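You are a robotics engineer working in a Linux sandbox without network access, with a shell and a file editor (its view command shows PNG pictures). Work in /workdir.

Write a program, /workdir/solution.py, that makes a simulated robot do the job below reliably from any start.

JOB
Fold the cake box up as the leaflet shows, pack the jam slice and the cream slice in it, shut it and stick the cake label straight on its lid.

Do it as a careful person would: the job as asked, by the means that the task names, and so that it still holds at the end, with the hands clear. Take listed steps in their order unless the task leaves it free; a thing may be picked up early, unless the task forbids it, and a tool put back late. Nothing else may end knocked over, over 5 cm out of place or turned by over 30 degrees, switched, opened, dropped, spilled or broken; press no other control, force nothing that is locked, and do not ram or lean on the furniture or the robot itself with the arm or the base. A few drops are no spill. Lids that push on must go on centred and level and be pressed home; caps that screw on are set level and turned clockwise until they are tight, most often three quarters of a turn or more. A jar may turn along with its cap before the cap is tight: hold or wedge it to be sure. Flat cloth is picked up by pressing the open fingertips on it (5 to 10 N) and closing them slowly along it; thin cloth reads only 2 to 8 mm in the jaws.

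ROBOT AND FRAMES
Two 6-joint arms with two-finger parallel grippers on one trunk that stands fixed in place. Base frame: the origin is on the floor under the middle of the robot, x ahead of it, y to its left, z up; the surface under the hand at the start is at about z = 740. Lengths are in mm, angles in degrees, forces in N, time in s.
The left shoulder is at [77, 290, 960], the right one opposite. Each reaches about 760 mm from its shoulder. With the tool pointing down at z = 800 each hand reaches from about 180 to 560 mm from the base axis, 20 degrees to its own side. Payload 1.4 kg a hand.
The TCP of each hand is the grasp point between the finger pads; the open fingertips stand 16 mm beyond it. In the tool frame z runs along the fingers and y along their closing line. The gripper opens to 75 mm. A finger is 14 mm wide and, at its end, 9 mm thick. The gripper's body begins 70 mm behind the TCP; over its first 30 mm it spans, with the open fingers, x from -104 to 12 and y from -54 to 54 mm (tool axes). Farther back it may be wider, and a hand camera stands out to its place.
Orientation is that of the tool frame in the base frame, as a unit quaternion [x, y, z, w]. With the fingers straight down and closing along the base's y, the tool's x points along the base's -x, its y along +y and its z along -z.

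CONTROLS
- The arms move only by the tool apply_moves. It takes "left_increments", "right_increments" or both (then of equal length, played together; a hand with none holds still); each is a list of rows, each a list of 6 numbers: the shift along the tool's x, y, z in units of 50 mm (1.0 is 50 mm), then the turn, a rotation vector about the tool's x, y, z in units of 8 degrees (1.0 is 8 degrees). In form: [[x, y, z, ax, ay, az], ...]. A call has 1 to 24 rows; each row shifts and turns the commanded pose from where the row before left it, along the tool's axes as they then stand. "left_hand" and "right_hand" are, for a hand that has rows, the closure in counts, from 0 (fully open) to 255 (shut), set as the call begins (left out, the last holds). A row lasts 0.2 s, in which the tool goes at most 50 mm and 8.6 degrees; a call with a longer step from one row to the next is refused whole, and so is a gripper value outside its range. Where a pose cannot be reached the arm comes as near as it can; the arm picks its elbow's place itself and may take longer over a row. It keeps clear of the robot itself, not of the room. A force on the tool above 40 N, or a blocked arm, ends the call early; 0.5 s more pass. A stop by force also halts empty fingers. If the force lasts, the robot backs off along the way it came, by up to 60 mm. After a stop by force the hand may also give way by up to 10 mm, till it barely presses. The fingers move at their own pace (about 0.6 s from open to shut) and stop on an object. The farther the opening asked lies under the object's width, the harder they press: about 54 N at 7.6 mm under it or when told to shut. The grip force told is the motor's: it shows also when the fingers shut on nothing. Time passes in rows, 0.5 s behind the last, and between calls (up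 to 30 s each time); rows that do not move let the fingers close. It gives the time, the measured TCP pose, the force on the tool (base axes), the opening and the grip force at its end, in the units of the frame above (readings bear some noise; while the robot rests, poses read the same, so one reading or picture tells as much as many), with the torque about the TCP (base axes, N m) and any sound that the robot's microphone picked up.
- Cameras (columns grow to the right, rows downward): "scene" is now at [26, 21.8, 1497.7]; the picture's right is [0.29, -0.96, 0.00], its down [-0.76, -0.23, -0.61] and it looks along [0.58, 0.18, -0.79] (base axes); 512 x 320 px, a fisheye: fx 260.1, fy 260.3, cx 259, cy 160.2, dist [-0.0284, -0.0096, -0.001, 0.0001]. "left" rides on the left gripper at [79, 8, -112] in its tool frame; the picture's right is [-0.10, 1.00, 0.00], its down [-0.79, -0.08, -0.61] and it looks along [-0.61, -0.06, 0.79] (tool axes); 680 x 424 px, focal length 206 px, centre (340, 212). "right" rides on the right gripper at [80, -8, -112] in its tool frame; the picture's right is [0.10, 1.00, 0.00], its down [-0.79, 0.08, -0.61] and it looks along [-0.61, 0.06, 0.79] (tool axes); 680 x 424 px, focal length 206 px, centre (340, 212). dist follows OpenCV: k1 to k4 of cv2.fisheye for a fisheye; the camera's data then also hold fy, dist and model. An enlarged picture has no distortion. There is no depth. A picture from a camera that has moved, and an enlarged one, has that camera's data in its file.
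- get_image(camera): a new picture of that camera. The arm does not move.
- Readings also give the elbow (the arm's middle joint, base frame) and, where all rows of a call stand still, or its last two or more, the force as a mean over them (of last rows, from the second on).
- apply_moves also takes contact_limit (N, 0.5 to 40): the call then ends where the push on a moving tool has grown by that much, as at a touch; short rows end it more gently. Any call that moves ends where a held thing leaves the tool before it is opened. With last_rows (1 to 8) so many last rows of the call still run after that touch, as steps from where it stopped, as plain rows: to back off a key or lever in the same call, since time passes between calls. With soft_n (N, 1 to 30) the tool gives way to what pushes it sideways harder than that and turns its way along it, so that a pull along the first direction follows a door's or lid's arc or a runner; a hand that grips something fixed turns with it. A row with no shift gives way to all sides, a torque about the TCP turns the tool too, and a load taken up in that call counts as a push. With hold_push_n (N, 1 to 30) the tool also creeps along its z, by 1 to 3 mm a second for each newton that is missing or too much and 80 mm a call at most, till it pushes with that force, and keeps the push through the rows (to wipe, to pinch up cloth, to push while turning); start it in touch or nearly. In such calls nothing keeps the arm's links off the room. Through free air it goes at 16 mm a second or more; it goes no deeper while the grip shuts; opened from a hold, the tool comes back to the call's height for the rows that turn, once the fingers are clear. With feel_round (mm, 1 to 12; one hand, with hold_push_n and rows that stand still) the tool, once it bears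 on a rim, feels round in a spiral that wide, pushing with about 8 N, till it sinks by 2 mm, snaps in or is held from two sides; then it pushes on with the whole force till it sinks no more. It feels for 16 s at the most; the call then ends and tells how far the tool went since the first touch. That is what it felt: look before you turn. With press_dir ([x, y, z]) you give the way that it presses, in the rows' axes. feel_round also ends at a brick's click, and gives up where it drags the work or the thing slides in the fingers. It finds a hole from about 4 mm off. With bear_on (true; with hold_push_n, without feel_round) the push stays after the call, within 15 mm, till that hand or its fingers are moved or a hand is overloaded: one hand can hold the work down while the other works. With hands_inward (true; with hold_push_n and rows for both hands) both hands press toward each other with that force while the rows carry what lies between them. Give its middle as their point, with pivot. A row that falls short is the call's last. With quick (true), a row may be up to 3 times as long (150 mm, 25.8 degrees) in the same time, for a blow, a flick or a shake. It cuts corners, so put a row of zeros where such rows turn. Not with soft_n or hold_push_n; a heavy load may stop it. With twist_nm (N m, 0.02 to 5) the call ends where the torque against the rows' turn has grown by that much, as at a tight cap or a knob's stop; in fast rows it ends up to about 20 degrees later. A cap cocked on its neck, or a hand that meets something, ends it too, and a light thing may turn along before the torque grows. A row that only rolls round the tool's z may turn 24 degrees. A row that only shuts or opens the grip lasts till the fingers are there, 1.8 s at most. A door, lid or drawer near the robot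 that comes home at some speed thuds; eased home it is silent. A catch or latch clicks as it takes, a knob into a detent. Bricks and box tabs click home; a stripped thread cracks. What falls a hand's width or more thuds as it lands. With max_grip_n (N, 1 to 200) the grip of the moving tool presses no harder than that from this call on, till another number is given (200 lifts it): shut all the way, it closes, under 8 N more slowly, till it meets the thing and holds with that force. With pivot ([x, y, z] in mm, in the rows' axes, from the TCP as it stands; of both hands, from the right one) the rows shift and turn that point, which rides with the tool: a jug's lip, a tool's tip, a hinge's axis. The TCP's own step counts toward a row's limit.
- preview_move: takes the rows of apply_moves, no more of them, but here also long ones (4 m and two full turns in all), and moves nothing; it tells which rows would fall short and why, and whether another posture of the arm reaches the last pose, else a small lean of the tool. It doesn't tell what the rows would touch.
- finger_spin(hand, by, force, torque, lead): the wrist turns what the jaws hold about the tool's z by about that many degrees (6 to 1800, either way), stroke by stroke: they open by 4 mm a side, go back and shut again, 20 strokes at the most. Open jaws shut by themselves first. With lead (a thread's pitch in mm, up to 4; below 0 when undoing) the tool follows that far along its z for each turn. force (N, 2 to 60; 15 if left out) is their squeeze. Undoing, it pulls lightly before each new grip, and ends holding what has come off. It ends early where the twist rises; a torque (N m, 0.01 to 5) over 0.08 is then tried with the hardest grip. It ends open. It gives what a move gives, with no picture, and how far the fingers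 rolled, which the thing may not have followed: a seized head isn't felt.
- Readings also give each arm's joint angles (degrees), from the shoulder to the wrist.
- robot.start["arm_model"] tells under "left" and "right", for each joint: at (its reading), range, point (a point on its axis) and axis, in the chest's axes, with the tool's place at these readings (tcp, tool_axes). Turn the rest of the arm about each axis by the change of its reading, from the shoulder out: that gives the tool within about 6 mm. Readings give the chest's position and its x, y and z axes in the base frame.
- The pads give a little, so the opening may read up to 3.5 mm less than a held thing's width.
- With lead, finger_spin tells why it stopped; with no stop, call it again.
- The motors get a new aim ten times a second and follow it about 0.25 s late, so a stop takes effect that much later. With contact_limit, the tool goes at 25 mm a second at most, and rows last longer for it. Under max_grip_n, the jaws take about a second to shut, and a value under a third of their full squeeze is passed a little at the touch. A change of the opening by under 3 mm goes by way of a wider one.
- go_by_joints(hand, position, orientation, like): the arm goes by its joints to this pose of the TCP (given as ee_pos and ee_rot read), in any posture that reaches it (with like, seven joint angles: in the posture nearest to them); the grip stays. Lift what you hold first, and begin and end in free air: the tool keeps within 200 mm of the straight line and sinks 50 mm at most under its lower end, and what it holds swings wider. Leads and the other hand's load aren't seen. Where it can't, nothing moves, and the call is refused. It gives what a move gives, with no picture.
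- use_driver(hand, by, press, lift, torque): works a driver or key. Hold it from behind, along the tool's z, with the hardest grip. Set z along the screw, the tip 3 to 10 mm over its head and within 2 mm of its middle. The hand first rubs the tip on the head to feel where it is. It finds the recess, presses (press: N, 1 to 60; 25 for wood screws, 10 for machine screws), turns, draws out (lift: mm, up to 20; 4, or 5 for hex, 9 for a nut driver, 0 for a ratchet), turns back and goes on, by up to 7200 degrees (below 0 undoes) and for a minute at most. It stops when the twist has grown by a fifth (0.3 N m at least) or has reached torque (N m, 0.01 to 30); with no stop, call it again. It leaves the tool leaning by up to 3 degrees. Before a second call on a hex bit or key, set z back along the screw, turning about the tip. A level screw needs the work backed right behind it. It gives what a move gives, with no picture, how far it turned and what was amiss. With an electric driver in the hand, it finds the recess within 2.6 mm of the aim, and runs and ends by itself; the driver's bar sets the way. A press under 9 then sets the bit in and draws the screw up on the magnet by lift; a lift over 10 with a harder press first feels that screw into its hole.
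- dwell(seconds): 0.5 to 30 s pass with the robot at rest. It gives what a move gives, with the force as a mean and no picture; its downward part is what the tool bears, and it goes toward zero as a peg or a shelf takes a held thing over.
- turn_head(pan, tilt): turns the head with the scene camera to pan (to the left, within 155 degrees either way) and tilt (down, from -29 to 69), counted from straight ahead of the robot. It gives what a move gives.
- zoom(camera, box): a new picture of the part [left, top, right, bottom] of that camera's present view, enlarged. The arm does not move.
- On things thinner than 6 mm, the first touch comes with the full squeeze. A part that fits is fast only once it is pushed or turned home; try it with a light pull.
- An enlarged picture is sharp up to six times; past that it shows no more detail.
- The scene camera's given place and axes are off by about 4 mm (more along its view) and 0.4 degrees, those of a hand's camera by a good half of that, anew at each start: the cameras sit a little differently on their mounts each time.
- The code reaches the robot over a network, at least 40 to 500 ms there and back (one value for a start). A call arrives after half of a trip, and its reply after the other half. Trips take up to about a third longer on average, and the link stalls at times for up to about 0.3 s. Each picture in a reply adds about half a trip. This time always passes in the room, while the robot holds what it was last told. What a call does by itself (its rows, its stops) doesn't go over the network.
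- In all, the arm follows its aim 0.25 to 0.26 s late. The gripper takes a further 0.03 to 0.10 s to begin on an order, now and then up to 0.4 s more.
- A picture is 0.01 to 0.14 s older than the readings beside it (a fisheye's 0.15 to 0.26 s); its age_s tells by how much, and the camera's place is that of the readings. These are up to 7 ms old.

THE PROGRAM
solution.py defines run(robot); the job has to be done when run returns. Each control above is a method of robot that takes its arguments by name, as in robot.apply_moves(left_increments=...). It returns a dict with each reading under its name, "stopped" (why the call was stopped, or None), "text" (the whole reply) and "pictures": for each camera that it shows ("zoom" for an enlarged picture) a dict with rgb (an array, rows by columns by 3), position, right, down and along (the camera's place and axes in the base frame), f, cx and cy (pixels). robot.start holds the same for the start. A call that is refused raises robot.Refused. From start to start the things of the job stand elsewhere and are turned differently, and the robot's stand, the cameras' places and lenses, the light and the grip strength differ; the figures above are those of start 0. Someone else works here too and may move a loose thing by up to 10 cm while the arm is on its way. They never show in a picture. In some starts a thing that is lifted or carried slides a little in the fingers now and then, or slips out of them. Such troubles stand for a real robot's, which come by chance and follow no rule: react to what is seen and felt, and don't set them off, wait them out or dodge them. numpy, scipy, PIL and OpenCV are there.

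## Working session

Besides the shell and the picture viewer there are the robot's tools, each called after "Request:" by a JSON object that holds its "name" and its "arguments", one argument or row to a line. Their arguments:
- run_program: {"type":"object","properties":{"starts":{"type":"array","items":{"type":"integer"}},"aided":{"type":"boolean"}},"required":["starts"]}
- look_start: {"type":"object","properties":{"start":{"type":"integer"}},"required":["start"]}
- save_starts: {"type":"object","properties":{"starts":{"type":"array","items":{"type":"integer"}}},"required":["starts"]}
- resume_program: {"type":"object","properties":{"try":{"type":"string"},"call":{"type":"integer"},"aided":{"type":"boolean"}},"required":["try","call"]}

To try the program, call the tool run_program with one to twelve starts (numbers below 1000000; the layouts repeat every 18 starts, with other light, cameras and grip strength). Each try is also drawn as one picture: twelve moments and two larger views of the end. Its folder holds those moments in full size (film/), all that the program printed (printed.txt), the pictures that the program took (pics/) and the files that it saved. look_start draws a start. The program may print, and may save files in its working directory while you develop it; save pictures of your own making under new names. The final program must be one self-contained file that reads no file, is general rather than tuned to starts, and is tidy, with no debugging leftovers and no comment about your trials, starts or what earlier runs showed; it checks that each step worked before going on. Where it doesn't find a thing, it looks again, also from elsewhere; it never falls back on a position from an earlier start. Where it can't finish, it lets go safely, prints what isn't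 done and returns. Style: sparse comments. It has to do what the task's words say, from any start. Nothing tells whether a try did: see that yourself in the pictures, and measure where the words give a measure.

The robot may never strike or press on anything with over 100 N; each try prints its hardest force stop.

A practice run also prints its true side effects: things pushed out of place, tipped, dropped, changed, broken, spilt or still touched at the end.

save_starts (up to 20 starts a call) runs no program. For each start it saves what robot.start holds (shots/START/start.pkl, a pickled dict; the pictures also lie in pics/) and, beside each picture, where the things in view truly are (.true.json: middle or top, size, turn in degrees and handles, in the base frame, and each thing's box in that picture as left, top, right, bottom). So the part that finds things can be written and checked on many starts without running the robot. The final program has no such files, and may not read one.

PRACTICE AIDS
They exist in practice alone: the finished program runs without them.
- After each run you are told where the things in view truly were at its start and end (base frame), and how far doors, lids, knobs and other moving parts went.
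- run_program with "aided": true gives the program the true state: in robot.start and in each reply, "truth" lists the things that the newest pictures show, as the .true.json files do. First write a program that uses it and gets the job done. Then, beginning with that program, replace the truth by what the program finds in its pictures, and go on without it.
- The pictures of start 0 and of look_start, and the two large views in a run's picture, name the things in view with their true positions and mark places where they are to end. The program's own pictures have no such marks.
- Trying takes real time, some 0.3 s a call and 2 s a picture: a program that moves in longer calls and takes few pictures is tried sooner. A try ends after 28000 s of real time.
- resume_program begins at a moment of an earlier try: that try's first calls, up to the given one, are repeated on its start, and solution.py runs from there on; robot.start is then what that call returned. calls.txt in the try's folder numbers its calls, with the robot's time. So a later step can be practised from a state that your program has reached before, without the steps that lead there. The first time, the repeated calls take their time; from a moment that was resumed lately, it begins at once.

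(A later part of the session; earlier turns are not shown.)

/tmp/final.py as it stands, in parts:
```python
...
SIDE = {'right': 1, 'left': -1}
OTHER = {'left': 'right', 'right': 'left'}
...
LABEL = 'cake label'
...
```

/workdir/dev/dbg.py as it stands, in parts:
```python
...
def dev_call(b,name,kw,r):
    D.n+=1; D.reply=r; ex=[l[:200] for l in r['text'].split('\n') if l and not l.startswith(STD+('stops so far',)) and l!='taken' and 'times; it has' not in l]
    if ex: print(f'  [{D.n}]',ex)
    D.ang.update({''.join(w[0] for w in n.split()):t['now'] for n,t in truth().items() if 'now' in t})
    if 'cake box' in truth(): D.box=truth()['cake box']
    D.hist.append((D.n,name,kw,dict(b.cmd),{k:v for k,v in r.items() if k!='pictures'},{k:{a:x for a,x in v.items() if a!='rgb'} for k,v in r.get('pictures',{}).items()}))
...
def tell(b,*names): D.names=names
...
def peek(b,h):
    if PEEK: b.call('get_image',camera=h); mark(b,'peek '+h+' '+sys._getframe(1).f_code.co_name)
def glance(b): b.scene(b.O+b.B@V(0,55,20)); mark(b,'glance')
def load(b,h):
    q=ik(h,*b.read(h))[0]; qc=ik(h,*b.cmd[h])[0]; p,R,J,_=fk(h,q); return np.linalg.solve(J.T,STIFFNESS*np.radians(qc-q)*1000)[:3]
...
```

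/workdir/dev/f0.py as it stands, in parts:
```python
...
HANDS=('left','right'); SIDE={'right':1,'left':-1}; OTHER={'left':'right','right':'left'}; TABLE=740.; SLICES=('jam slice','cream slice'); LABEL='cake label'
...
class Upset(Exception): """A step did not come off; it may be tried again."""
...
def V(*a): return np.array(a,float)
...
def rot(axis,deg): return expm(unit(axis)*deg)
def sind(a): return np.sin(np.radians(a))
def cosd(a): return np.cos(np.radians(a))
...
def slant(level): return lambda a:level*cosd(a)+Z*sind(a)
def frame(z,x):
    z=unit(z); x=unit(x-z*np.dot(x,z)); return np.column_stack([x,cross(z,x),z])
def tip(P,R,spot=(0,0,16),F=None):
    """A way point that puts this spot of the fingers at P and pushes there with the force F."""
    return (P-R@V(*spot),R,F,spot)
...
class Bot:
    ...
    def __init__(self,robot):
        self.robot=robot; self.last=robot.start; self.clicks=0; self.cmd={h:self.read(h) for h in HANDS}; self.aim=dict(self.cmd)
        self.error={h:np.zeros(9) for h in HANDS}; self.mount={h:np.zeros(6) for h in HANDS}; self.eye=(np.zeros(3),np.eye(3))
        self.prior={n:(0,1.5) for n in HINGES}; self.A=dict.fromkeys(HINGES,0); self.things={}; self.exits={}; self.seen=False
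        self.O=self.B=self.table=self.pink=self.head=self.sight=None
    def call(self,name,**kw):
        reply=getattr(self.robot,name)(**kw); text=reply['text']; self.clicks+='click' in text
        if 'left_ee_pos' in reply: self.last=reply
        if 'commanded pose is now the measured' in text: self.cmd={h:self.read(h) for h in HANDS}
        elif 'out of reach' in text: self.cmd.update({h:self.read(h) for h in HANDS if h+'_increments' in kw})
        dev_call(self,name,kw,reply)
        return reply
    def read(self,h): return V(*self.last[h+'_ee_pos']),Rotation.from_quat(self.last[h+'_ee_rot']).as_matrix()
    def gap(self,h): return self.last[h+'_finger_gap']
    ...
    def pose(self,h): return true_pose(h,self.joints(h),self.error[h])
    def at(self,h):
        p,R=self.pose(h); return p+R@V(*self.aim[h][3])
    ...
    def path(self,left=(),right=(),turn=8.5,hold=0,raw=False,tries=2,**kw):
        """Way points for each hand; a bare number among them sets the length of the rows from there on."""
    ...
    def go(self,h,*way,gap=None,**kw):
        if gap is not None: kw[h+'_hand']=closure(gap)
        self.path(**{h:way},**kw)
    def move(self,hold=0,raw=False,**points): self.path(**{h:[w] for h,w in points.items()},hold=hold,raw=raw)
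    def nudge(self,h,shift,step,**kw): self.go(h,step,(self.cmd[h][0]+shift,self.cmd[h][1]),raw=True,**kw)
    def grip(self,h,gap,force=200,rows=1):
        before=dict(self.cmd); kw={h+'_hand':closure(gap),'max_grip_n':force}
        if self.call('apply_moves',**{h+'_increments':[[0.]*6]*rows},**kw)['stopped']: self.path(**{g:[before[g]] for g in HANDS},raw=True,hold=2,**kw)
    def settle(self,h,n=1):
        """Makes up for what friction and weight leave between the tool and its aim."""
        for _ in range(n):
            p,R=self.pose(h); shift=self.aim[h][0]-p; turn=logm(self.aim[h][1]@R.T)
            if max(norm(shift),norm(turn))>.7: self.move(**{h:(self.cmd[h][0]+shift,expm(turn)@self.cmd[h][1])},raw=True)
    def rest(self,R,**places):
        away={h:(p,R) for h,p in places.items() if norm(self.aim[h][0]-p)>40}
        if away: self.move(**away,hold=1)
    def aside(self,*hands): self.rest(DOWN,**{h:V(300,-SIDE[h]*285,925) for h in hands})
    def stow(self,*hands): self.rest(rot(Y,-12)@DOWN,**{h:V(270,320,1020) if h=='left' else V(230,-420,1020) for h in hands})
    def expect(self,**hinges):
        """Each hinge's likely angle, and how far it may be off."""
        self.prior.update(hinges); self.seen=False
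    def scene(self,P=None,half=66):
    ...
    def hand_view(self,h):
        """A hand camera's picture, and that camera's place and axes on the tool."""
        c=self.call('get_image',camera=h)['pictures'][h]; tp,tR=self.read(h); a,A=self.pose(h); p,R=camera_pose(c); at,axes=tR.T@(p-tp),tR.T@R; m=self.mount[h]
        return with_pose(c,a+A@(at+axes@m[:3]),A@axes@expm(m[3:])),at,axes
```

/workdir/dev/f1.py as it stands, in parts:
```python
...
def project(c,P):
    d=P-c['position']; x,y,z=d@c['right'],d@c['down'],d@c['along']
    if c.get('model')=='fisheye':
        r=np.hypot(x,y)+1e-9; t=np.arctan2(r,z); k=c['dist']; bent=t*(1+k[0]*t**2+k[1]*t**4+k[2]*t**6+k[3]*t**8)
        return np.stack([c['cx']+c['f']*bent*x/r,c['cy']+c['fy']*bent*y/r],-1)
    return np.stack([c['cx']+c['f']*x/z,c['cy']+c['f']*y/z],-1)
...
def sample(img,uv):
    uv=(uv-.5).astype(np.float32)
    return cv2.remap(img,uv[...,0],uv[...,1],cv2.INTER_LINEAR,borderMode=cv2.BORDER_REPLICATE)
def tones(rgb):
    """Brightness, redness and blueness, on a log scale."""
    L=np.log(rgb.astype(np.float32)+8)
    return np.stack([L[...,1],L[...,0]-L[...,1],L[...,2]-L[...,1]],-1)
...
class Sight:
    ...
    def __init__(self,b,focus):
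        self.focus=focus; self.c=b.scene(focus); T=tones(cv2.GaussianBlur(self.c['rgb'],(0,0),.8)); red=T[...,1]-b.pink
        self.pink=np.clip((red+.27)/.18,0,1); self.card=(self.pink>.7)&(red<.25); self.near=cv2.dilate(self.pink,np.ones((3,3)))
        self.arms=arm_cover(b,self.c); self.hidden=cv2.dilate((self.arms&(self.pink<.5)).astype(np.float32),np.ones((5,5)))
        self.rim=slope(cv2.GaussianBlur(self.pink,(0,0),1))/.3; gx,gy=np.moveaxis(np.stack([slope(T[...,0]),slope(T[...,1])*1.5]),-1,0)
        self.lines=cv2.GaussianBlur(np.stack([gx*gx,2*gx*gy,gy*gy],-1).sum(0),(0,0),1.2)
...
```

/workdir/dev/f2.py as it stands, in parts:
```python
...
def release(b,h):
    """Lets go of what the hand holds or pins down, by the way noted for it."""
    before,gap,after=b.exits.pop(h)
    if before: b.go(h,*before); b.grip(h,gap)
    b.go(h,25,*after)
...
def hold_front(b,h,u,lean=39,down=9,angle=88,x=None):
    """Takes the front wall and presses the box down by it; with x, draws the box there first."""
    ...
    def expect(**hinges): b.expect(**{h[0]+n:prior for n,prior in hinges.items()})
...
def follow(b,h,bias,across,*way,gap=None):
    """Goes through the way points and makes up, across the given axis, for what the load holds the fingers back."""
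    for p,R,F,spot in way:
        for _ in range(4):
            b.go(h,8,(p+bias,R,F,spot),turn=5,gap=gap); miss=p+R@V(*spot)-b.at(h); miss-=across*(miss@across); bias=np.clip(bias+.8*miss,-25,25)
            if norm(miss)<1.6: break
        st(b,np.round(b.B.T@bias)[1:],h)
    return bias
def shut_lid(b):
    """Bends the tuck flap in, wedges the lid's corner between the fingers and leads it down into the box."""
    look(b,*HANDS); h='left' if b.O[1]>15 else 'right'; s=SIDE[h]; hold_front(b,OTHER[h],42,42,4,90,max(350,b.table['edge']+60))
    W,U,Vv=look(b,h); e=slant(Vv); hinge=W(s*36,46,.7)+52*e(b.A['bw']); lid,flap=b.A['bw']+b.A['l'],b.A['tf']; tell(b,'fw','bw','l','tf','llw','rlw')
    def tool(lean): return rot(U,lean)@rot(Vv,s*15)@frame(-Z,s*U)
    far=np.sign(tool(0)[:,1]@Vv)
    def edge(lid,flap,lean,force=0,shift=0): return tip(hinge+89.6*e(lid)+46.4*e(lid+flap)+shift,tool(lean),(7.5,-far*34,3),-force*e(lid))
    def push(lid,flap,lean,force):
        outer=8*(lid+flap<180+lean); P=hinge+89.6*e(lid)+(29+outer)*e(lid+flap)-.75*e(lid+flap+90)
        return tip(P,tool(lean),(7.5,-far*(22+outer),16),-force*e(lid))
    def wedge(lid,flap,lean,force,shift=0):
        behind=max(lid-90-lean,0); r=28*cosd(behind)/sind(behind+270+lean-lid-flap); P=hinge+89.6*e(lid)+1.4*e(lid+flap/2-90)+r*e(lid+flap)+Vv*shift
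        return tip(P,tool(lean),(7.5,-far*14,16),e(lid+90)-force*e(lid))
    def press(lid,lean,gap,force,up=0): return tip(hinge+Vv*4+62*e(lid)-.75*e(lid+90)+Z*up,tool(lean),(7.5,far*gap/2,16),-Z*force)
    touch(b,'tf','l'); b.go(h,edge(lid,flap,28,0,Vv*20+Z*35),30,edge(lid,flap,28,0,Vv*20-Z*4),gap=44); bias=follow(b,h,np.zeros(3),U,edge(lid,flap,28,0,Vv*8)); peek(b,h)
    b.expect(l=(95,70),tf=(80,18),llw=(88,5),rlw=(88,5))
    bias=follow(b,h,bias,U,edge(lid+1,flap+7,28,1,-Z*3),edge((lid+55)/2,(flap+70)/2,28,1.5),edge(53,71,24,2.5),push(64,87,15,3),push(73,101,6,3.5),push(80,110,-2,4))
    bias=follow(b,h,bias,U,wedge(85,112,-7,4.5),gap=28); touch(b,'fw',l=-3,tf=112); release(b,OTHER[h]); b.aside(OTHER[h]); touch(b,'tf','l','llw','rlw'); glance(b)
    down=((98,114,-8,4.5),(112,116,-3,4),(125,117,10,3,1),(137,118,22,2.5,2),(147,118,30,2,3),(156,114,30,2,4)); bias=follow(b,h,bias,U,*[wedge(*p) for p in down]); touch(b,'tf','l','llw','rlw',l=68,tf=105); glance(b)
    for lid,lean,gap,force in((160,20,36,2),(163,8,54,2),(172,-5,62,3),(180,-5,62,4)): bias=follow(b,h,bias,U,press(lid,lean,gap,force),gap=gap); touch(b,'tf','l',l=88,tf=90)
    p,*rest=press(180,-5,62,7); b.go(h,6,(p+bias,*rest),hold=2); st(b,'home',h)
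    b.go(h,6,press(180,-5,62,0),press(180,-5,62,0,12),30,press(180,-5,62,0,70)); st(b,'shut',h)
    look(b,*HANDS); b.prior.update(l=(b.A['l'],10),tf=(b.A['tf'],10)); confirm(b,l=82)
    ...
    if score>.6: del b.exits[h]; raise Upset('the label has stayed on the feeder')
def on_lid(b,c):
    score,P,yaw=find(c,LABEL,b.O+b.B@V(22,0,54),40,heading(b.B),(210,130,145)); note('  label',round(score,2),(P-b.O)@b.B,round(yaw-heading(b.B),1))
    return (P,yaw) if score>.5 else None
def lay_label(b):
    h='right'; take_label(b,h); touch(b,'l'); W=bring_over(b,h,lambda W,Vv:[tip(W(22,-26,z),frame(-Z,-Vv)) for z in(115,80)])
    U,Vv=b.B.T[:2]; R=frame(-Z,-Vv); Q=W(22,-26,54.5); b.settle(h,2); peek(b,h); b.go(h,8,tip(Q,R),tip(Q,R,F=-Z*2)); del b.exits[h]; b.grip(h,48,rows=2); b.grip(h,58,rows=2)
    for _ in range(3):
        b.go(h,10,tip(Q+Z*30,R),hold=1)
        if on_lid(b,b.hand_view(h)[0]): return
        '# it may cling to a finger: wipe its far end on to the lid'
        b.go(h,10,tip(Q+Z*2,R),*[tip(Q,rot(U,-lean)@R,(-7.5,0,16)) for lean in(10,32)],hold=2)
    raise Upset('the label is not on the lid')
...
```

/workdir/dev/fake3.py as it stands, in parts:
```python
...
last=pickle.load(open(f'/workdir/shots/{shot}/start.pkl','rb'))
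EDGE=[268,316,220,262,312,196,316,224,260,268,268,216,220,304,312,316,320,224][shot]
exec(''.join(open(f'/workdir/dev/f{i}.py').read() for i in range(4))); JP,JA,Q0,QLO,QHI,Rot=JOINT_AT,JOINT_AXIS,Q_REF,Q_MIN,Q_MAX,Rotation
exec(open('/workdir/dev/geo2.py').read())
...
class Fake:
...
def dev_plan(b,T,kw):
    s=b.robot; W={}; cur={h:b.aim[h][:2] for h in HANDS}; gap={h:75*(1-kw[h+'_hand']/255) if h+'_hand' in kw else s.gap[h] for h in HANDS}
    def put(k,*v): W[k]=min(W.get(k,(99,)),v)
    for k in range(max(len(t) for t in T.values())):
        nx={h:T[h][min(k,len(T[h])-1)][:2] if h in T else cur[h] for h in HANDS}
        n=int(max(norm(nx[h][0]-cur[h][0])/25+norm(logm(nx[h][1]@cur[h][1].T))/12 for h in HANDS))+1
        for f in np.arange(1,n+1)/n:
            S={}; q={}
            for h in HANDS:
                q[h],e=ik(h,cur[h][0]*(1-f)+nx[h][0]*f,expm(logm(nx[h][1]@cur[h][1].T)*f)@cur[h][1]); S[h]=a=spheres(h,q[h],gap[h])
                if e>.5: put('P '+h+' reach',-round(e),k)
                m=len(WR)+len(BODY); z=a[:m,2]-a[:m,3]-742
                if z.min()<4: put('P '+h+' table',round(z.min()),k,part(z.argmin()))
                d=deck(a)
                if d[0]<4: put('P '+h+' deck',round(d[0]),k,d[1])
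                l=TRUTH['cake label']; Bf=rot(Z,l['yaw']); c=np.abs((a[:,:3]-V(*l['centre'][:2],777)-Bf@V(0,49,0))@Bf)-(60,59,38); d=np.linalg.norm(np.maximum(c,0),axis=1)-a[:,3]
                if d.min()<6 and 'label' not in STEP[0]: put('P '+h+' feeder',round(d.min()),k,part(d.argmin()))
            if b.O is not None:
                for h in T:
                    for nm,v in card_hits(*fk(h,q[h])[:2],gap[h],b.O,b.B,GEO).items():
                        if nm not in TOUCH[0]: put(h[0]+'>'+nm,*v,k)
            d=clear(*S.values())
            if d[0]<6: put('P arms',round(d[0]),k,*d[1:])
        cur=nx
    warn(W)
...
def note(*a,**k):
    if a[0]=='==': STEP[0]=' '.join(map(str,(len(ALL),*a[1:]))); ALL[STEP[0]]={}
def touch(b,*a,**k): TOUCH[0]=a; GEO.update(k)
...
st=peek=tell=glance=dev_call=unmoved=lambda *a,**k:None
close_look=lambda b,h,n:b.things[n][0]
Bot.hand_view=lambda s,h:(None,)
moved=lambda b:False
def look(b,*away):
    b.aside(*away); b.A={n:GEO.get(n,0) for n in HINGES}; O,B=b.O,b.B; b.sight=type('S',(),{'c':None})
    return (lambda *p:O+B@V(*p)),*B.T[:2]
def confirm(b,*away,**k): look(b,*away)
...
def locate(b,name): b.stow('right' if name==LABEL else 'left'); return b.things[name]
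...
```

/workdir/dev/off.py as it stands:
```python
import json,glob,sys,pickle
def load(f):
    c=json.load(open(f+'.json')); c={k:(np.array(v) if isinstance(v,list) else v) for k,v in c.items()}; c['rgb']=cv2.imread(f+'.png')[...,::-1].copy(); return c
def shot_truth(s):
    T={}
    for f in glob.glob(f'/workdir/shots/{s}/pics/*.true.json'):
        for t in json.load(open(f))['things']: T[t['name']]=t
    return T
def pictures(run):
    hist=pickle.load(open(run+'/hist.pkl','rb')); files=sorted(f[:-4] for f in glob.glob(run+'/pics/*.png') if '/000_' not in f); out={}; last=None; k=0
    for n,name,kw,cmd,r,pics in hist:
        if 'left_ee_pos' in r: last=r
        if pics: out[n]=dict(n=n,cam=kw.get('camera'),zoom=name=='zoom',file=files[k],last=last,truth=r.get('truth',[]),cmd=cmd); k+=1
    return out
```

```bash
cd /workdir; grep -l go_by_joints runs/*/calls.txt | head -5; f=$(grep -l go_by_joints runs/*/calls.txt | head -1); d=$(dirname $f); python3 - $d <<'EOF'
import pickle,sys,numpy as np
H=pickle.load(open(sys.argv[1]+'/hist.pkl','rb'))
for i,h in enumerate(H):
    if h[1]=='go_by_joints':
        print(h[2]['hand'],np.round(h[2]['position'],1),h[4][h[2]['hand']+'_ee_pos'],[l for l in h[4]['text'].split('\n') if not l.startswith(('clock','left_','right_','chest','head'))])
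EOF
```

```text
runs/059_start3/calls.txt
runs/060_start3/calls.txt
runs/061_start3/calls.txt
runs/062_start3/calls.txt
runs/063_start3/calls.txt
left [264.5 297.8 929.3] [265.7, 297.8, 928.0] []
right [ 369.8 -141.8  839.5] [370.1, -141.6, 838.0] []
left [364.2 131.9 850.2] [363.2, 131.9, 848.0] []
right [346.9 -92.  832.8] [348.3, -93.5, 831.2] []
left [350.1  80.6 835.7] [352.7, 81.1, 834.5] []
left [323.8 226.7 899.8] [322.8, 226.6, 899.6] []
right [362.9 -87.8 845.4] [361.0, -87.5, 842.3] []
```

```bash
cd /workdir; cp dev/f2.py dev/f2_087.py; python3 - <<'EOF'
import sys; sys.path.insert(0,'/workdir/dev'); from ed import Ed
with Ed('f0.py') as e:
    e.sub("self.exits={}; self.seen=False\n","self.exits={}; self.seen=False; self.adrift=set()\n")
    e.sub("        dev_call(self,name,kw,reply)\n","        if reply['stopped']: self.adrift=set(HANDS)\n        dev_call(self,name,kw,reply)\n")
    e.sub("""        if away: self.move(**away,hold=1)
""","""        if away: self.move(**away,hold=1)
        '# after a stop only a move to a named pose makes sure what the arm has been told'
        for h in sorted(self.adrift&set(places)):
            p,R=self.cmd[h]; self.adrift.remove(h)
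            with suppress(self.robot.Refused): self.call('go_by_joints',hand=h,position=p.tolist(),orientation=Rotation.from_matrix(R).as_quat().tolist(),like=list(self.last[h+'_joint angles']))
""")
with Ed('f1.py') as e:
    e.sub("self.card=(self.pink>.7)&(red<.25); self.near=","card=(self.pink>.7)&(red<.25); self.card=card&(T[...,0]>np.median(T[...,0][card] if card.any() else 0)-.9); self.near=")
with Ed('f2.py') as e:
    e.cut("def shut_lid(b):","def on_lid(b,c):",'''def backstop(b,h):
    """Sets the shut fingers against the back wall; gives how far behind its place that wall's top then is."""
    U,Vv=b.B.T[:2]; s=SIDE[h]; R=rot(Vv,s*58)@rot(U,-11)@frame(-Z,-Vv); wall=46.8+42/np.tan(np.radians(b.A['bw']))
    def f(u,v,z,force=0): return tip(b.O+b.B@V(s*u,v,z),R,(7.5,0,16),-Vv*force)
    way=[f(150,-10,95),f(135,70,85),f(40,66,45),f(-10,62,35)]; b.go(h,*way,gap=0); b.settle(h); b.exits[h]=((),0,[way[3],48,*way[2::-1]]); touch(b,'bw')
    b.go(h,6,f(-10,wall+2,35),f(-10,wall,35,1.5),hold=2); st(b,'backstop',h)
    return (b.at(h)-b.O)@Vv-wall
def tuck_in(b,h):
    """Bends the tuck flap in and leads the lid by it into the box, while the other hand keeps the box from sliding."""
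    s=SIDE[h]; g=OTHER[h]; hold_front(b,g,42,42,4,90,max(350,b.table['edge']+60))
    W,U,Vv=look(b,h); e=slant(Vv); hinge=W(s*36,46,.7)+52*e(b.A['bw']); lid,flap=b.A['bw']+b.A['l'],b.A['tf']; tell(b,'fw','bw','l','tf','llw','rlw')
    def tool(lean): return rot(U,lean)@rot(Vv,s*15)@frame(-Z,s*U)
    far=np.sign(tool(0)[:,1]@Vv)
    def edge(lid,flap,lean,force=0,shift=0): return tip(hinge+89.6*e(lid)+46.4*e(lid+flap)+shift,tool(lean),(7.5,-far*34,3),-force*e(lid))
    def push(lid,flap,lean,force,gap=44):
        outer=8*(lid+flap<180+lean); P=hinge+89.6*e(lid)+(29+outer)*e(lid+flap)-.75*e(lid+flap+90)
        return tip(P,tool(lean),(7.5,-far*(gap/2+outer),16),-force*e(lid))
    def press(lid,lean,gap,force,up=0): return tip(hinge+60*e(lid)-.75*e(lid+90)+Z*up,tool(lean),(7.5,far*gap/2,16),-Z*force)
    touch(b,'tf','l'); b.go(h,edge(lid,flap,28,0,Vv*20+Z*35),30,edge(lid,flap,28,0,Vv*20-Z*4),gap=44); bias=follow(b,h,np.zeros(3),U,edge(lid,flap,28,0,Vv*8)); peek(b,h)
    b.expect(l=(95,70),tf=(80,18),llw=(88,5),rlw=(88,5))
    bias=follow(b,h,bias,U,edge(lid+1,flap+7,28,1,-Z*3),edge((lid+55)/2,(flap+70)/2,28,1.5),edge(53,71,24,2.5),push(64,87,15,3),push(73,101,6,3.5),push(80,108,-2,4))
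    bias=follow(b,h,bias,U,push(88,108,-7,4,38),gap=38); touch(b,'fw',l=2,tf=108); release(b,g); hinge=hinge+Vv*backstop(b,g); touch(b,'tf','l','llw','rlw'); glance(b)
    down=((100,-8),(112,-3),(125,10),(137,22),(147,30),(156,30)); bias=follow(b,h,bias,U,*[push(lid,108,lean,4,38) for lid,lean in down]); touch(b,'tf','l','llw','rlw',l=68,tf=105); glance(b)
    for lid,lean,gap,force in((160,20,42,2),(163,8,54,2),(172,-5,62,3),(180,-5,62,4)): bias=follow(b,h,bias,U,press(lid,lean,gap,force),gap=gap); touch(b,'tf','l',l=88,tf=90)
    p,*rest=press(180,-5,62,7); b.go(h,6,(p+bias,*rest),hold=2); st(b,'home',h)
    b.go(h,6,press(180,-5,62,0),press(180,-5,62,0,12),30,press(180,-5,62,0,70)); st(b,'shut',h); release(b,g); look(b,*HANDS); b.prior.update(l=(b.A['l'],10),tf=(b.A['tf'],10))
def press_home(b,h):
    """Presses the lid down and draws it forward, so that the tuck flap bears on the front wall."""
    W,U,Vv=look(b,*HANDS); s=SIDE[h]; R=rot(U,25)@rot(Vv,s*15)@frame(-Z,s*U); far=np.sign(R[:,1]@Vv); touch(b,'l','tf','fw'); tell(b,'fw','bw','l','tf')
    def f(gap,z,force=0): return tip(W(s*25,-7,z),R,(7.5,far*gap/2,16),-Z*force)
    b.go(h,f(70,120),f(70,85),gap=70); b.settle(h); b.go(h,10,f(70,54),f(70,53,8),hold=2); b.expect(l=(90,10),tf=(85,10),bw=(88,2.5)); st(b,'pressed',h)
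    for gap in(58,49,44,39,50,62): b.go(h,6,f(gap,53,8 if gap<60 else 0),gap=gap,max_grip_n=6,hold=3); st(b,gap,h)
    b.go(h,10,f(62,70),35,f(62,120),max_grip_n=200); st(b,'left',h)
def shut_lid(b):
    look(b,*HANDS); h='left' if b.O[1]>15 else 'right'
    if b.A['l']<-20: tuck_in(b,h)
    if b.A['l']<65: raise Upset('the tuck flap has missed the box')
    press_home(b,h); confirm(b,*HANDS,l=82)
def check_label(b,h):
    """A label that is well held shows its strawberry between the fingers, above their tips."""
    c=b.hand_view(h)[0]; p,R=b.pose(h); y,z=np.meshgrid(np.arange(-14,15.),np.arange(-40,61.))
    red=cv2.blur(tones(sample(c['rgb'],project(c,p+np.stack(np.broadcast_arrays(-45,y,z),-1)@R.T)))[...,1],(9,7)); note('  held',16-z.flat[red.argmax()],round(float(red.max()-np.median(red)),2))
    if red.max()-np.median(red)<.6 or z.flat[red.argmax()]>10: raise Upset('the label is not in the fingers')
def take_label(b,h):
    """Bows the label up between the fingers, so that they keep off its glue."""
    b.stow(h); look(b,OTHER[h]); P,yaw=locate(b,LABEL); along=rot(Z,yaw)[:,1]; R=frame(-Z,-along); P=P-along*24.5
    b.go(h,tip(P+Z*60,R),tip(P+Z*25,R),gap=62); b.settle(h,2); P=close_look(b,h,LABEL)-along*24.5; b.go(h,tip(P+Z*12,R),8,tip(P+Z*5,R)); b.settle(h,2)
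    def depth(): return P[2]-b.at(h)[2]
    for k in range(5):
        if depth()<3.2: b.nudge(h,-Z*min(4-depth(),6)-along*2*(k>2),4)
    '# sinking while the jaws close slowly makes the label bow upward'
    b.grip(h,52); b.exits[h]=([tip(P+Z*4,R)],58,[tip(P+Z*60,R)]); note('  sunk',round(depth(),1)); b.nudge(h,-Z*7,1,gap=38.5,max_grip_n=6,hold=1); note('  sunk',round(depth(),1),b.gap(h))
    for _ in range(3):
        if depth()<8.5 or b.gap(h)>45: b.nudge(h,-Z*2-along*1.5,1.2,hold=1); note('  sunk',round(depth(),1),b.gap(h))
    b.grip(h,38.5,rows=2); b.go(h,8,tip(P+Z*8,R),hold=1); check_label(b,h)
    b.exits[h]=((25,tip(P+Z*40,R),8,tip(P+Z*2,R)),*b.exits[h][1:]); b.go(h,20,tip(P+Z*40,R),hold=1); check_label(b,h)
''')
    e.sub("[tip(W(22,-26,z),frame(-Z,-Vv)) for z in(115,80)]","[tip(W(22,-27,z),frame(-Z,-Vv)) for z in(115,80)]")
    e.sub("Q=W(22,-26,54.5); b.settle(h,2); peek(b,h); b.go(h,8,tip(Q,R),tip(Q,R,F=-Z*2)); del b.exits[h];","Q=W(22,-27,54.5); b.settle(h,2); peek(b,h); b.go(h,8,tip(Q,R),hold=1); b.settle(h); st(b,'lay',h); del b.exits[h];")
EOF
python3 - <<'EOF'
s=open('/workdir/dev/fake3.py').read()
s=s.replace("Bot.hand_view=","check_label=lambda *a:None\nBot.hand_view=")
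s=s.replace("                l=TRUTH['cake label'];","                x=(a[:,0]+a[:,3]-np.maximum(a[:,2]-740,0)*.15).max()\n                if 'shut' in STEP[0]: put('P '+h+' xmax',-round(x),k)\n                l=TRUTH['cake label'];")
open('/workdir/dev/fake3.py','w').write(s)
EOF
export OMP_NUM_THREADS=1; (python3 dev/fake3.py 7 'shut|label' > /tmp/a7 2>&1 &  python3 dev/fake3.py 14 'shut|label' > /tmp/a14 2>&1; wait); cat /tmp/a7 /tmp/a14
```

```text
28 shut_lid | P left xmax -585,2,backstop:289; P right xmax -546,1,tuck_in:303;
dry run done 1976 rows
27 shut_lid | P left xmax -568,1,tuck_in:303; P right xmax -606,1,backstop:289;
28 lay_label | right LEAN -4,take_label:331;
29 press_label | right LEAN -2,press_label:359;
dry run done 1935 rows
```

```bash
cd /workdir; python3 - <<'EOF'
import json,glob
for s in (5,7,12):
    T={}
    for f in glob.glob(f'shots/{s}/pics/*.true.json'):
        for t in json.load(open(f))['things']:
            if not t['name'].startswith('cake box'): T[t['name']]={k:v for k,v in t.items() if k not in('box','name')}
    print(s,{k:v for k,v in T.items() if 'slice' not in k and 'label' not in k})
EOF
grep -h "edge" runs/087_start*/log.txt | cut -c1-80 | sort | head -12; ls runs/087_start12/film | head -20; ls shots/5/pics
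```

```text
5 {}
7 {}
12 {}
{'edge': 216.0, 'foot': 580.0, 'wall': 492.0}
{'edge': 220.0, 'foot': 572.0, 'wall': 532.0}
{'edge': 220.0, 'foot': 612.0, 'wall': 532.0}
{'edge': 224.0, 'foot': 596.0, 'wall': 472.0}
{'edge': 264.0, 'foot': 660.0, 'wall': 480.0}
{'edge': 264.0, 'foot': 664.0, 'wall': 484.0}
{'edge': 264.0, 'foot': 668.0, 'wall': 556.0}
{'edge': 272.0, 'foot': 676.0, 'wall': 552.0}
{'edge': 312.0, 'foot': 704.0, 'wall': 588.0}
{'edge': 312.0, 'foot': 712.0, 'wall': 532.0}
{'edge': 316.0, 'foot': 716.0, 'wall': 488.0}
{'edge': 316.0, 'foot': 716.0, 'wall': 500.0}
00_0s.png
01_34s.png
02_60s.png
03_93s.png
04_138s.png
05_198s.png
06_246s.png
07_349s.png
08_487s.png
09_601s.png
10_705s.png
11_772s.png
000_left.json
000_left.png
000_left.true.json
000_right.json
000_right.png
000_right.true.json
000_scene.json
000_scene.png
000_scene.true.json
```

View /workdir/runs/088_start5/film.png

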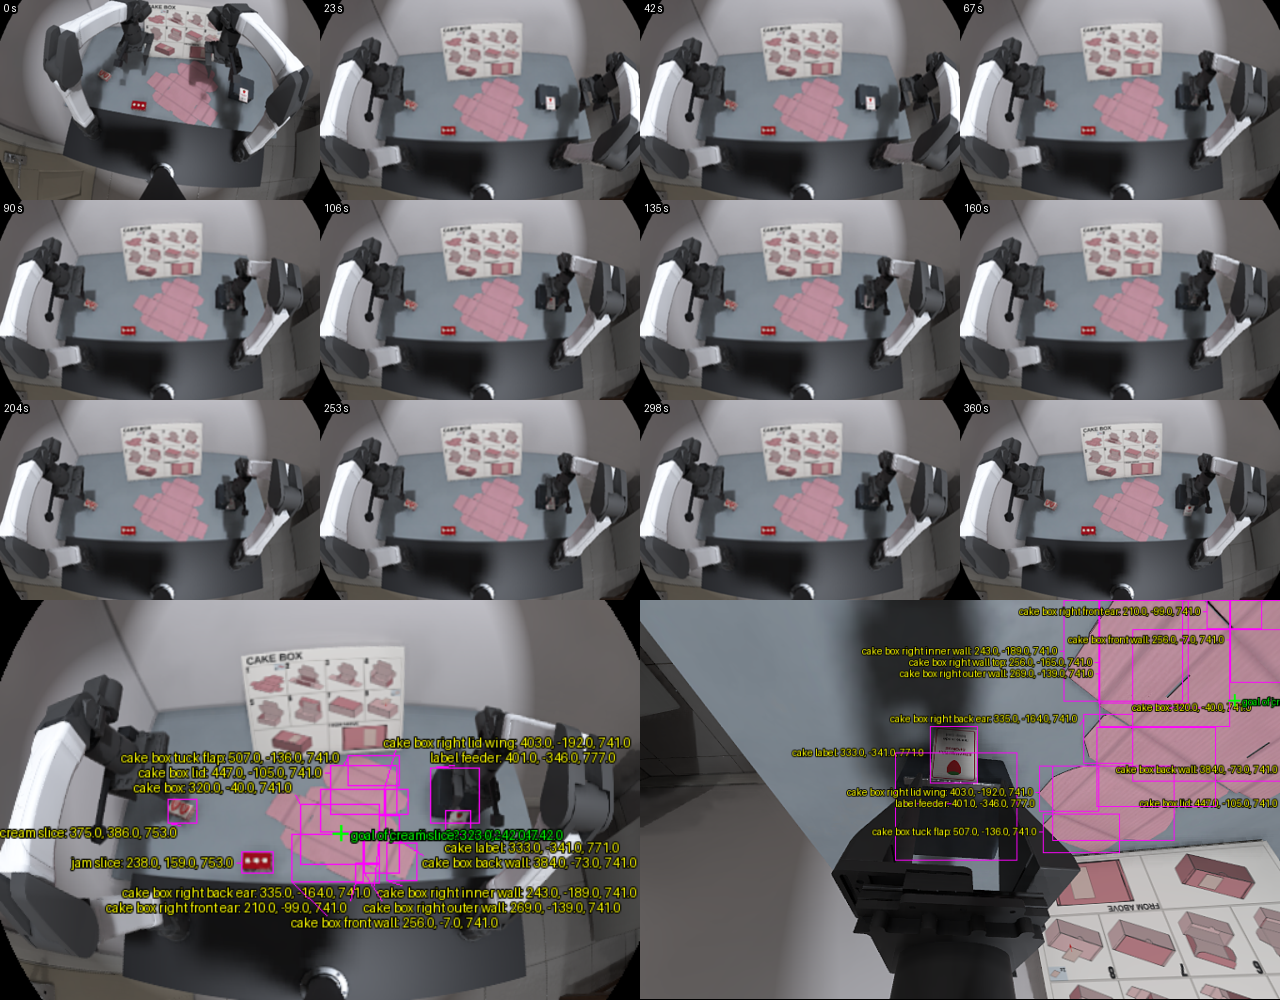

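```bash
cd /workdir; python3 - <<'EOF'
import glob
exec(open('/workdir/dev/f0.py').read()); exec(open('/workdir/dev/f1.py').read()); exec(open('/workdir/dev/off.py').read())
P=pictures('runs/088_start5'); n=min(k for k in P if P[k]['cam']=='scene' and not P[k]['zoom']); c=load(P[n]['file'])
px=(V((250,762),(403,752),(241,652),(404,642))-(0,600))*.8
def pts(x):
    foot,y,yaw,w,h,lean=x; B=rot(Z,yaw); return V(foot,y,740)+V((0,w/2,0),(0,-w/2,0),(h*sind(lean),w/2,h*cosd(lean)),(h*sind(lean),-w/2,h*cosd(lean)))@B.T
f=least_squares(lambda x:(project(c,pts(x))-px).ravel(),[590,0,0,400,280,20]); print(f.x.round(1),f.fun.round(1))
EOF
```

```text
[557.7 -13.8   4.6 441.6 315.9  37.8] [ 0.8 -0.1  0.5 -0.  -0.9 -1.  -0.5  1.1]
```

```bash
cd /workdir; sed -i 's/-740,0)\*.15)/-740,0)*.58)/' dev/fake3.py; export OMP_NUM_THREADS=1; (python3 dev/fake3.py 5 'shut|label' > /tmp/a7 2>&1 &  python3 dev/fake3.py 11 'shut|label' > /tmp/a14 2>&1; wait); cat /tmp/a7 /tmp/a14; python3 dev/mk.py dev
```

```text
27 shut_lid | P left xmax -529,2,backstop:289; P right xmax -478,1,tuck_in:303;
dry run done 1886 rows
28 shut_lid | P left xmax -526,2,backstop:289; P right xmax -478,1,tuck_in:303;
dry run done 1985 rows
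```

Request:
{"name": "run_program", "arguments": {
  "starts": [2,5,6,10,15,16,17,0,3,7,11,12],
  "aided": true
}}

```text
start 2: the program ran to its end; ended at 832 s after 540 calls; force stops 0; side effects: none; picture: runs/089_start2/film.png
truly, at the start (base frame, mm): cake box middle [313.0, -47.0, 741.0], turned -83.0 degrees; jam slice middle [420.0, 278.0, 753.0], turned -59.0 degrees; cake box inside top [317.0, -47.0, 742.0], turned -83.0 degrees; cream slice middle [436.0, 150.0, 753.0], turned 60.0 degrees; cake label middle [436.0, -386.0, 815.0], turned -119.0 degrees; cake box left inner wall middle [293.0, 120.0, 741.0], turned to -0.0 degrees (shut 90.0, open 0.0); cake box left wall top middle [297.0, 92.0, 741.0], turned to -0.0 degrees (shut 90.0, open 0.0); cake box left outer wall middle [300.0, 64.0, 741.0], turned to -0.0 degrees (shut 90.0, open 0.0); cake box left back ear middle [371.0, 64.0, 741.0], turned to 0.0 degrees (shut 90.0, open 0.0); cake box left front ear middle [231.0, 47.0, 741.0], turned to -0.0 degrees (shut 90.0, open 0.0); cake box right outer wall middle [327.0, -158.0, 741.0], turned to -0.0 degrees (shut 90.0, open 0.0); cake box left lid wing middle [445.0, 66.0, 741.0], turned to 0.0 degrees (shut 90.0, open 0.0); cake box right front ear middle [256.0, -158.0, 741.0], turned to -0.0 degrees (shut 90.0, open 0.0); cake box right wall top middle [330.0, -186.0, 741.0], turned to -0.0 degrees (shut 90.0, open 0.0); cake box right back ear middle [395.0, -141.0, 741.0], turned to 0.0 degrees (shut 90.0, open 0.0); cake box front wall middle [242.0, -56.0, 741.0], turned to 0.0 degrees (shut 90.0, open 0.0)
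truly, at the end (base frame, mm): cake box middle [357.0, -21.0, 741.0], turned -90.0 degrees; jam slice middle [355.0, -53.0, 755.0], turned 0.0 degrees; cream slice middle [353.0, 14.0, 755.0], turned -178.0 degrees; cake label middle [355.0, -42.0, 792.0], turned -89.0 degrees; cake box right wall top middle [357.0, -105.0, 793.0], turned to 91.4 degrees (shut 90.0, open 0.0); cake box right outer wall middle [357.0, -107.0, 767.0], turned to 89.5 degrees (shut 90.0, open 0.0); cake box right inner wall middle [357.0, -102.0, 768.0], turned to 87.8 degrees (shut 90.0, open 0.0); cake box right lid wing middle [360.0, -95.0, 772.0], turned to 100.2 degrees (shut 90.0, open 0.0); label feeder middle [478.0, -409.0, 777.0], turned -119.0 degrees; cake box left wall top middle [356.0, 63.0, 793.0], turned to 93.6 degrees (shut 90.0, open 0.0); cake box left front ear middle [329.0, 63.0, 766.0], turned to 89.4 degrees (shut 90.0, open 0.0); cake box left outer wall middle [356.0, 65.0, 767.0], turned to 89.5 degrees (shut 90.0, open 0.0); cake box left inner wall middle [356.0, 60.0, 767.0], turned to 85.6 degrees (shut 90.0, open 0.0); cake box left lid wing middle [359.0, 55.0, 772.0], turned to 96.0 degrees (shut 90.0, open 0.0); cake box lid middle [359.0, -21.0, 791.0], turned to 94.2 degrees (shut 90.0, open 0.0); cake box front wall middle [310.0, -21.0, 767.0], turned to 88.8 degrees (shut 90.0, open 0.0)
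truly, parts that move: cake box left inner wall turns from 90 (shut) to 0 (open) degrees: -0 at the start, -0.1 to 107.1 on the way, 85.6 at the end; cake box left wall top turns from 90 (shut) to 0 (open) degrees: -0 at the start, -0 to 147.4 on the way, 93.6 at the end; cake box left outer wall turns from 90 (shut) to 0 (open) degrees: -0 at the start, -0.2 to 90 on the way, 89.5 at the end; cake box left back ear turns from 90 (shut) to 0 (open) degrees: 0 at the start, -33.3 to 172 on the way, 89.4 at the end; cake box left front ear turns from 90 (shut) to 0 (open) degrees: -0 at the start, -63.2 to 172 on the way, 89.4 at the end; cake box right outer wall turns from 90 (shut) to 0 (open) degrees: -0 at the start, -0.1 to 90.5 on the way, 89.5 at the end; cake box left lid wing turns from 90 (shut) to 0 (open) degrees: 0 at the start, 0 to 172 on the way, 96 at the end; cake box right front ear turns from 90 (shut) to 0 (open) degrees: -0 at the start, -63.2 to 172 on the way, 89.4 at the end
540; 832;

start 5: the program ran to its end; ended at 823 s after 539 calls; force stops 0; side effects: none; picture: runs/089_start5/film.png
truly, at the start (base frame, mm): cake box middle [320.0, -40.0, 741.0], turned -117.0 degrees; jam slice middle [238.0, 159.0, 753.0], turned -88.0 degrees; cake box inside top [323.0, -42.0, 742.0], turned -117.0 degrees; cream slice middle [375.0, 386.0, 753.0], turned 69.0 degrees; cake label middle [353.0, -340.0, 815.0], turned -98.0 degrees; cake box left inner wall middle [397.0, 109.0, 741.0], turned to -0.0 degrees (shut 90.0, open 0.0); cake box left wall top middle [384.0, 85.0, 741.0], turned to -0.0 degrees (shut 90.0, open 0.0); cake box left front ear middle [305.0, 84.0, 741.0], turned to -0.0 degrees (shut 90.0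, open 0.0); cake box left outer wall middle [371.0, 60.0, 741.0], turned to -0.0 degrees (shut 90.0, open 0.0); cake box right back ear middle [335.0, -164.0, 741.0], turned to 0.0 degrees (shut 90.0, open 0.0); cake box right outer wall middle [269.0, -139.0, 741.0], turned to -0.0 degrees (shut 90.0, open 0.0); cake box right wall top middle [256.0, -165.0, 741.0], turned to -0.0 degrees (shut 90.0, open 0.0); cake box left back ear middle [430.0, 20.0, 741.0], turned to 0.0 degrees (shut 90.0, open 0.0); cake box right inner wall middle [243.0, -189.0, 741.0], turned to -0.0 degrees (shut 90.0, open 0.0); cake box back wall middle [384.0, -73.0, 741.0], turned to -0.0 degrees (shut 90.0, open 0.0); cake box right lid wing middle [403.0, -192.0, 741.0], turned to 0.0 degrees (shut 90.0, open 0.0)
truly, at the end (base frame, mm): cake box middle [356.0, -9.0, 741.0], turned -85.0 degrees; cream slice middle [348.0, 23.0, 755.0], turned 5.0 degrees; cake label middle [356.0, -32.0, 792.0], turned -85.0 degrees; label feeder middle [401.0, -347.0, 777.0], turned -98.0 degrees; cake box right wall top middle [363.0, -92.0, 793.0], turned to 90.4 degrees (shut 90.0, open 0.0); cake box right front ear middle [336.0, -94.0, 766.0], turned to 89.3 degrees (shut 90.0, open 0.0); cake box left wall top middle [349.0, 75.0, 793.0], turned to 89.5 degrees (shut 90.0, open 0.0); cake box right outer wall middle [364.0, -95.0, 767.0], turned to 89.4 degrees (shut 90.0, open 0.0); cake box right inner wall middle [363.0, -89.0, 768.0], turned to 88.8 degrees (shut 90.0, open 0.0); cake box right lid wing middle [366.0, -84.0, 772.0], turned to 96.7 degrees (shut 90.0, open 0.0); cake box left outer wall middle [349.0, 77.0, 767.0], turned to 89.4 degrees (shut 90.0, open 0.0); cake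 box left front ear middle [322.0, 72.0, 766.0], turned to 89.3 degrees (shut 90.0, open 0.0); cake box left inner wall middle [349.0, 72.0, 768.0], turned to 89.7 degrees (shut 90.0, open 0.0); cake box left lid wing middle [353.0, 67.0, 772.0], turned to 95.4 degrees (shut 90.0, open 0.0); cake box lid middle [360.0, -9.0, 791.0], turned to 95.3 degrees (shut 90.0, open 0.0); cake box front wall middle [309.0, -13.0, 767.0], turned to 87.5 degrees (shut 90.0, open 0.0)
truly, parts that move: cake box left inner wall turns from 90 (shut) to 0 (open) degrees: -0 at the start, -2.1 to 104.2 on the way, 89.7 at the end; cake box left wall top turns from 90 (shut) to 0 (open) degrees: -0 at the start, -0 to 147.5 on the way, 89.5 at the end; cake box left front ear turns from 90 (shut) to 0 (open) degrees: -0 at the start, -45.7 to 172 on the way, 89.3 at the end; cake box left outer wall turns from 90 (shut) to 0 (open) degrees: -0 at the start, -0.1 to 90 on the way, 89.4 at the end; cake box right back ear turns from 90 (shut) to 0 (open) degrees: 0 at the start, -20.3 to 172 on the way, 89.3 at the end; cake box right outer wall turns from 90 (shut) to 0 (open) degrees: -0 at the start, -0.7 to 90.5 on the way, 89.4 at the end; cake box right wall top turns from 90 (shut) to 0 (open) degrees: -0 at the start, -0 to 152.4 on the way, 90.4 at the end; cake box left back ear turns from 90 (shut) to 0 (open) degrees: 0 at the start, -38.1 to 172 on the way, 89.3 at the end
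539; 823; ; pack@356: the jam slice has been moved

start 6: the program ran to its end; ended at 889 s after 563 calls; force stops 0; side effects: none; picture: runs/089_start6/film.png
truly, at the start (base frame, mm): cake box middle [459.0, -125.0, 741.0], turned -57.0 degrees; jam slice middle [643.0, 74.0, 755.0], turned -158.0 degrees; cake box inside top [462.0, -123.0, 742.0], turned -57.0 degrees; cream slice middle [425.0, 264.0, 753.0], turned 128.0 degrees; cake label middle [480.0, -500.0, 815.0], turned -75.0 degrees; cake box front wall middle [399.0, -164.0, 741.0], turned to -0.0 degrees (shut 90.0, open 0.0); cake box right front ear middle [456.0, -250.0, 741.0], turned to -0.0 degrees (shut 90.0, open 0.0); cake box left front ear middle [344.0, -76.0, 741.0], turned to -0.0 degrees (shut 90.0, open 0.0); cake box left inner wall middle [368.0, 16.0, 741.0], turned to 0.0 degrees (shut 90.0, open 0.0); cake box left wall top middle [383.0, -7.0, 741.0], turned to 0.0 degrees (shut 90.0, open 0.0); cake box right outer wall middle [520.0, -219.0, 741.0], turned to -0.0 degrees (shut 90.0, open 0.0); cake box left outer wall middle [398.0, -31.0, 741.0], turned to 0.0 degrees (shut 90.0, open 0.0); cake box right wall top middle [535.0, -243.0, 741.0], turned to -0.0 degrees (shut 90.0, open 0.0); cake box right inner wall middle [550.0, -266.0, 741.0], turned to -0.0 degrees (shut 90.0, open 0.0); cake box back wall middle [520.0, -86.0, 741.0], turned to -0.0 degrees (shut 90.0, open 0.0); cake box left back ear middle [462.0, 0.0, 741.0], turned to 0.0 degrees (shut 90.0, open 0.0)
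truly, at the end (base frame, mm): cake box middle [383.0, -24.0, 741.0], turned -89.0 degrees; cream slice middle [379.0, 5.0, 755.0], turned -174.0 degrees; cake label middle [381.0, -45.0, 792.0], turned -89.0 degrees; cake box right wall top middle [385.0, -108.0, 793.0], turned to 90.5 degrees (shut 90.0, open 0.0); cake box right front ear middle [357.0, -108.0, 766.0], turned to 89.3 degrees (shut 90.0, open 0.0); cake box right outer wall middle [385.0, -110.0, 767.0], turned to 89.4 degrees (shut 90.0, open 0.0); cake box right inner wall middle [385.0, -105.0, 768.0], turned to 88.7 degrees (shut 90.0, open 0.0); cake box right lid wing middle [387.0, -98.0, 772.0], turned to 100.1 degrees (shut 90.0, open 0.0); cake box left wall top middle [382.0, 60.0, 793.0], turned to 90.1 degrees (shut 90.0, open 0.0); cake box left front ear middle [354.0, 59.0, 766.0], turned to 89.3 degrees (shut 90.0, open 0.0); cake box left outer wall middle [382.0, 62.0, 767.0], turned to 89.4 degrees (shut 90.0, open 0.0); cake box left inner wall middle [382.0, 57.0, 768.0], turned to 89.1 degrees (shut 90.0, open 0.0); cake box left lid wing middle [384.0, 51.0, 772.0], turned to 98.5 degrees (shut 90.0, open 0.0); cake box left back ear middle [409.0, 60.0, 766.0], turned to 89.4 degrees (shut 90.0, open 0.0); cake box lid middle [385.0, -24.0, 791.0], turned to 93.9 degrees (shut 90.0, open 0.0); cake box front wall middle [336.0, -25.0, 767.0], turned to 87.2 degrees (shut 90.0, open 0.0)
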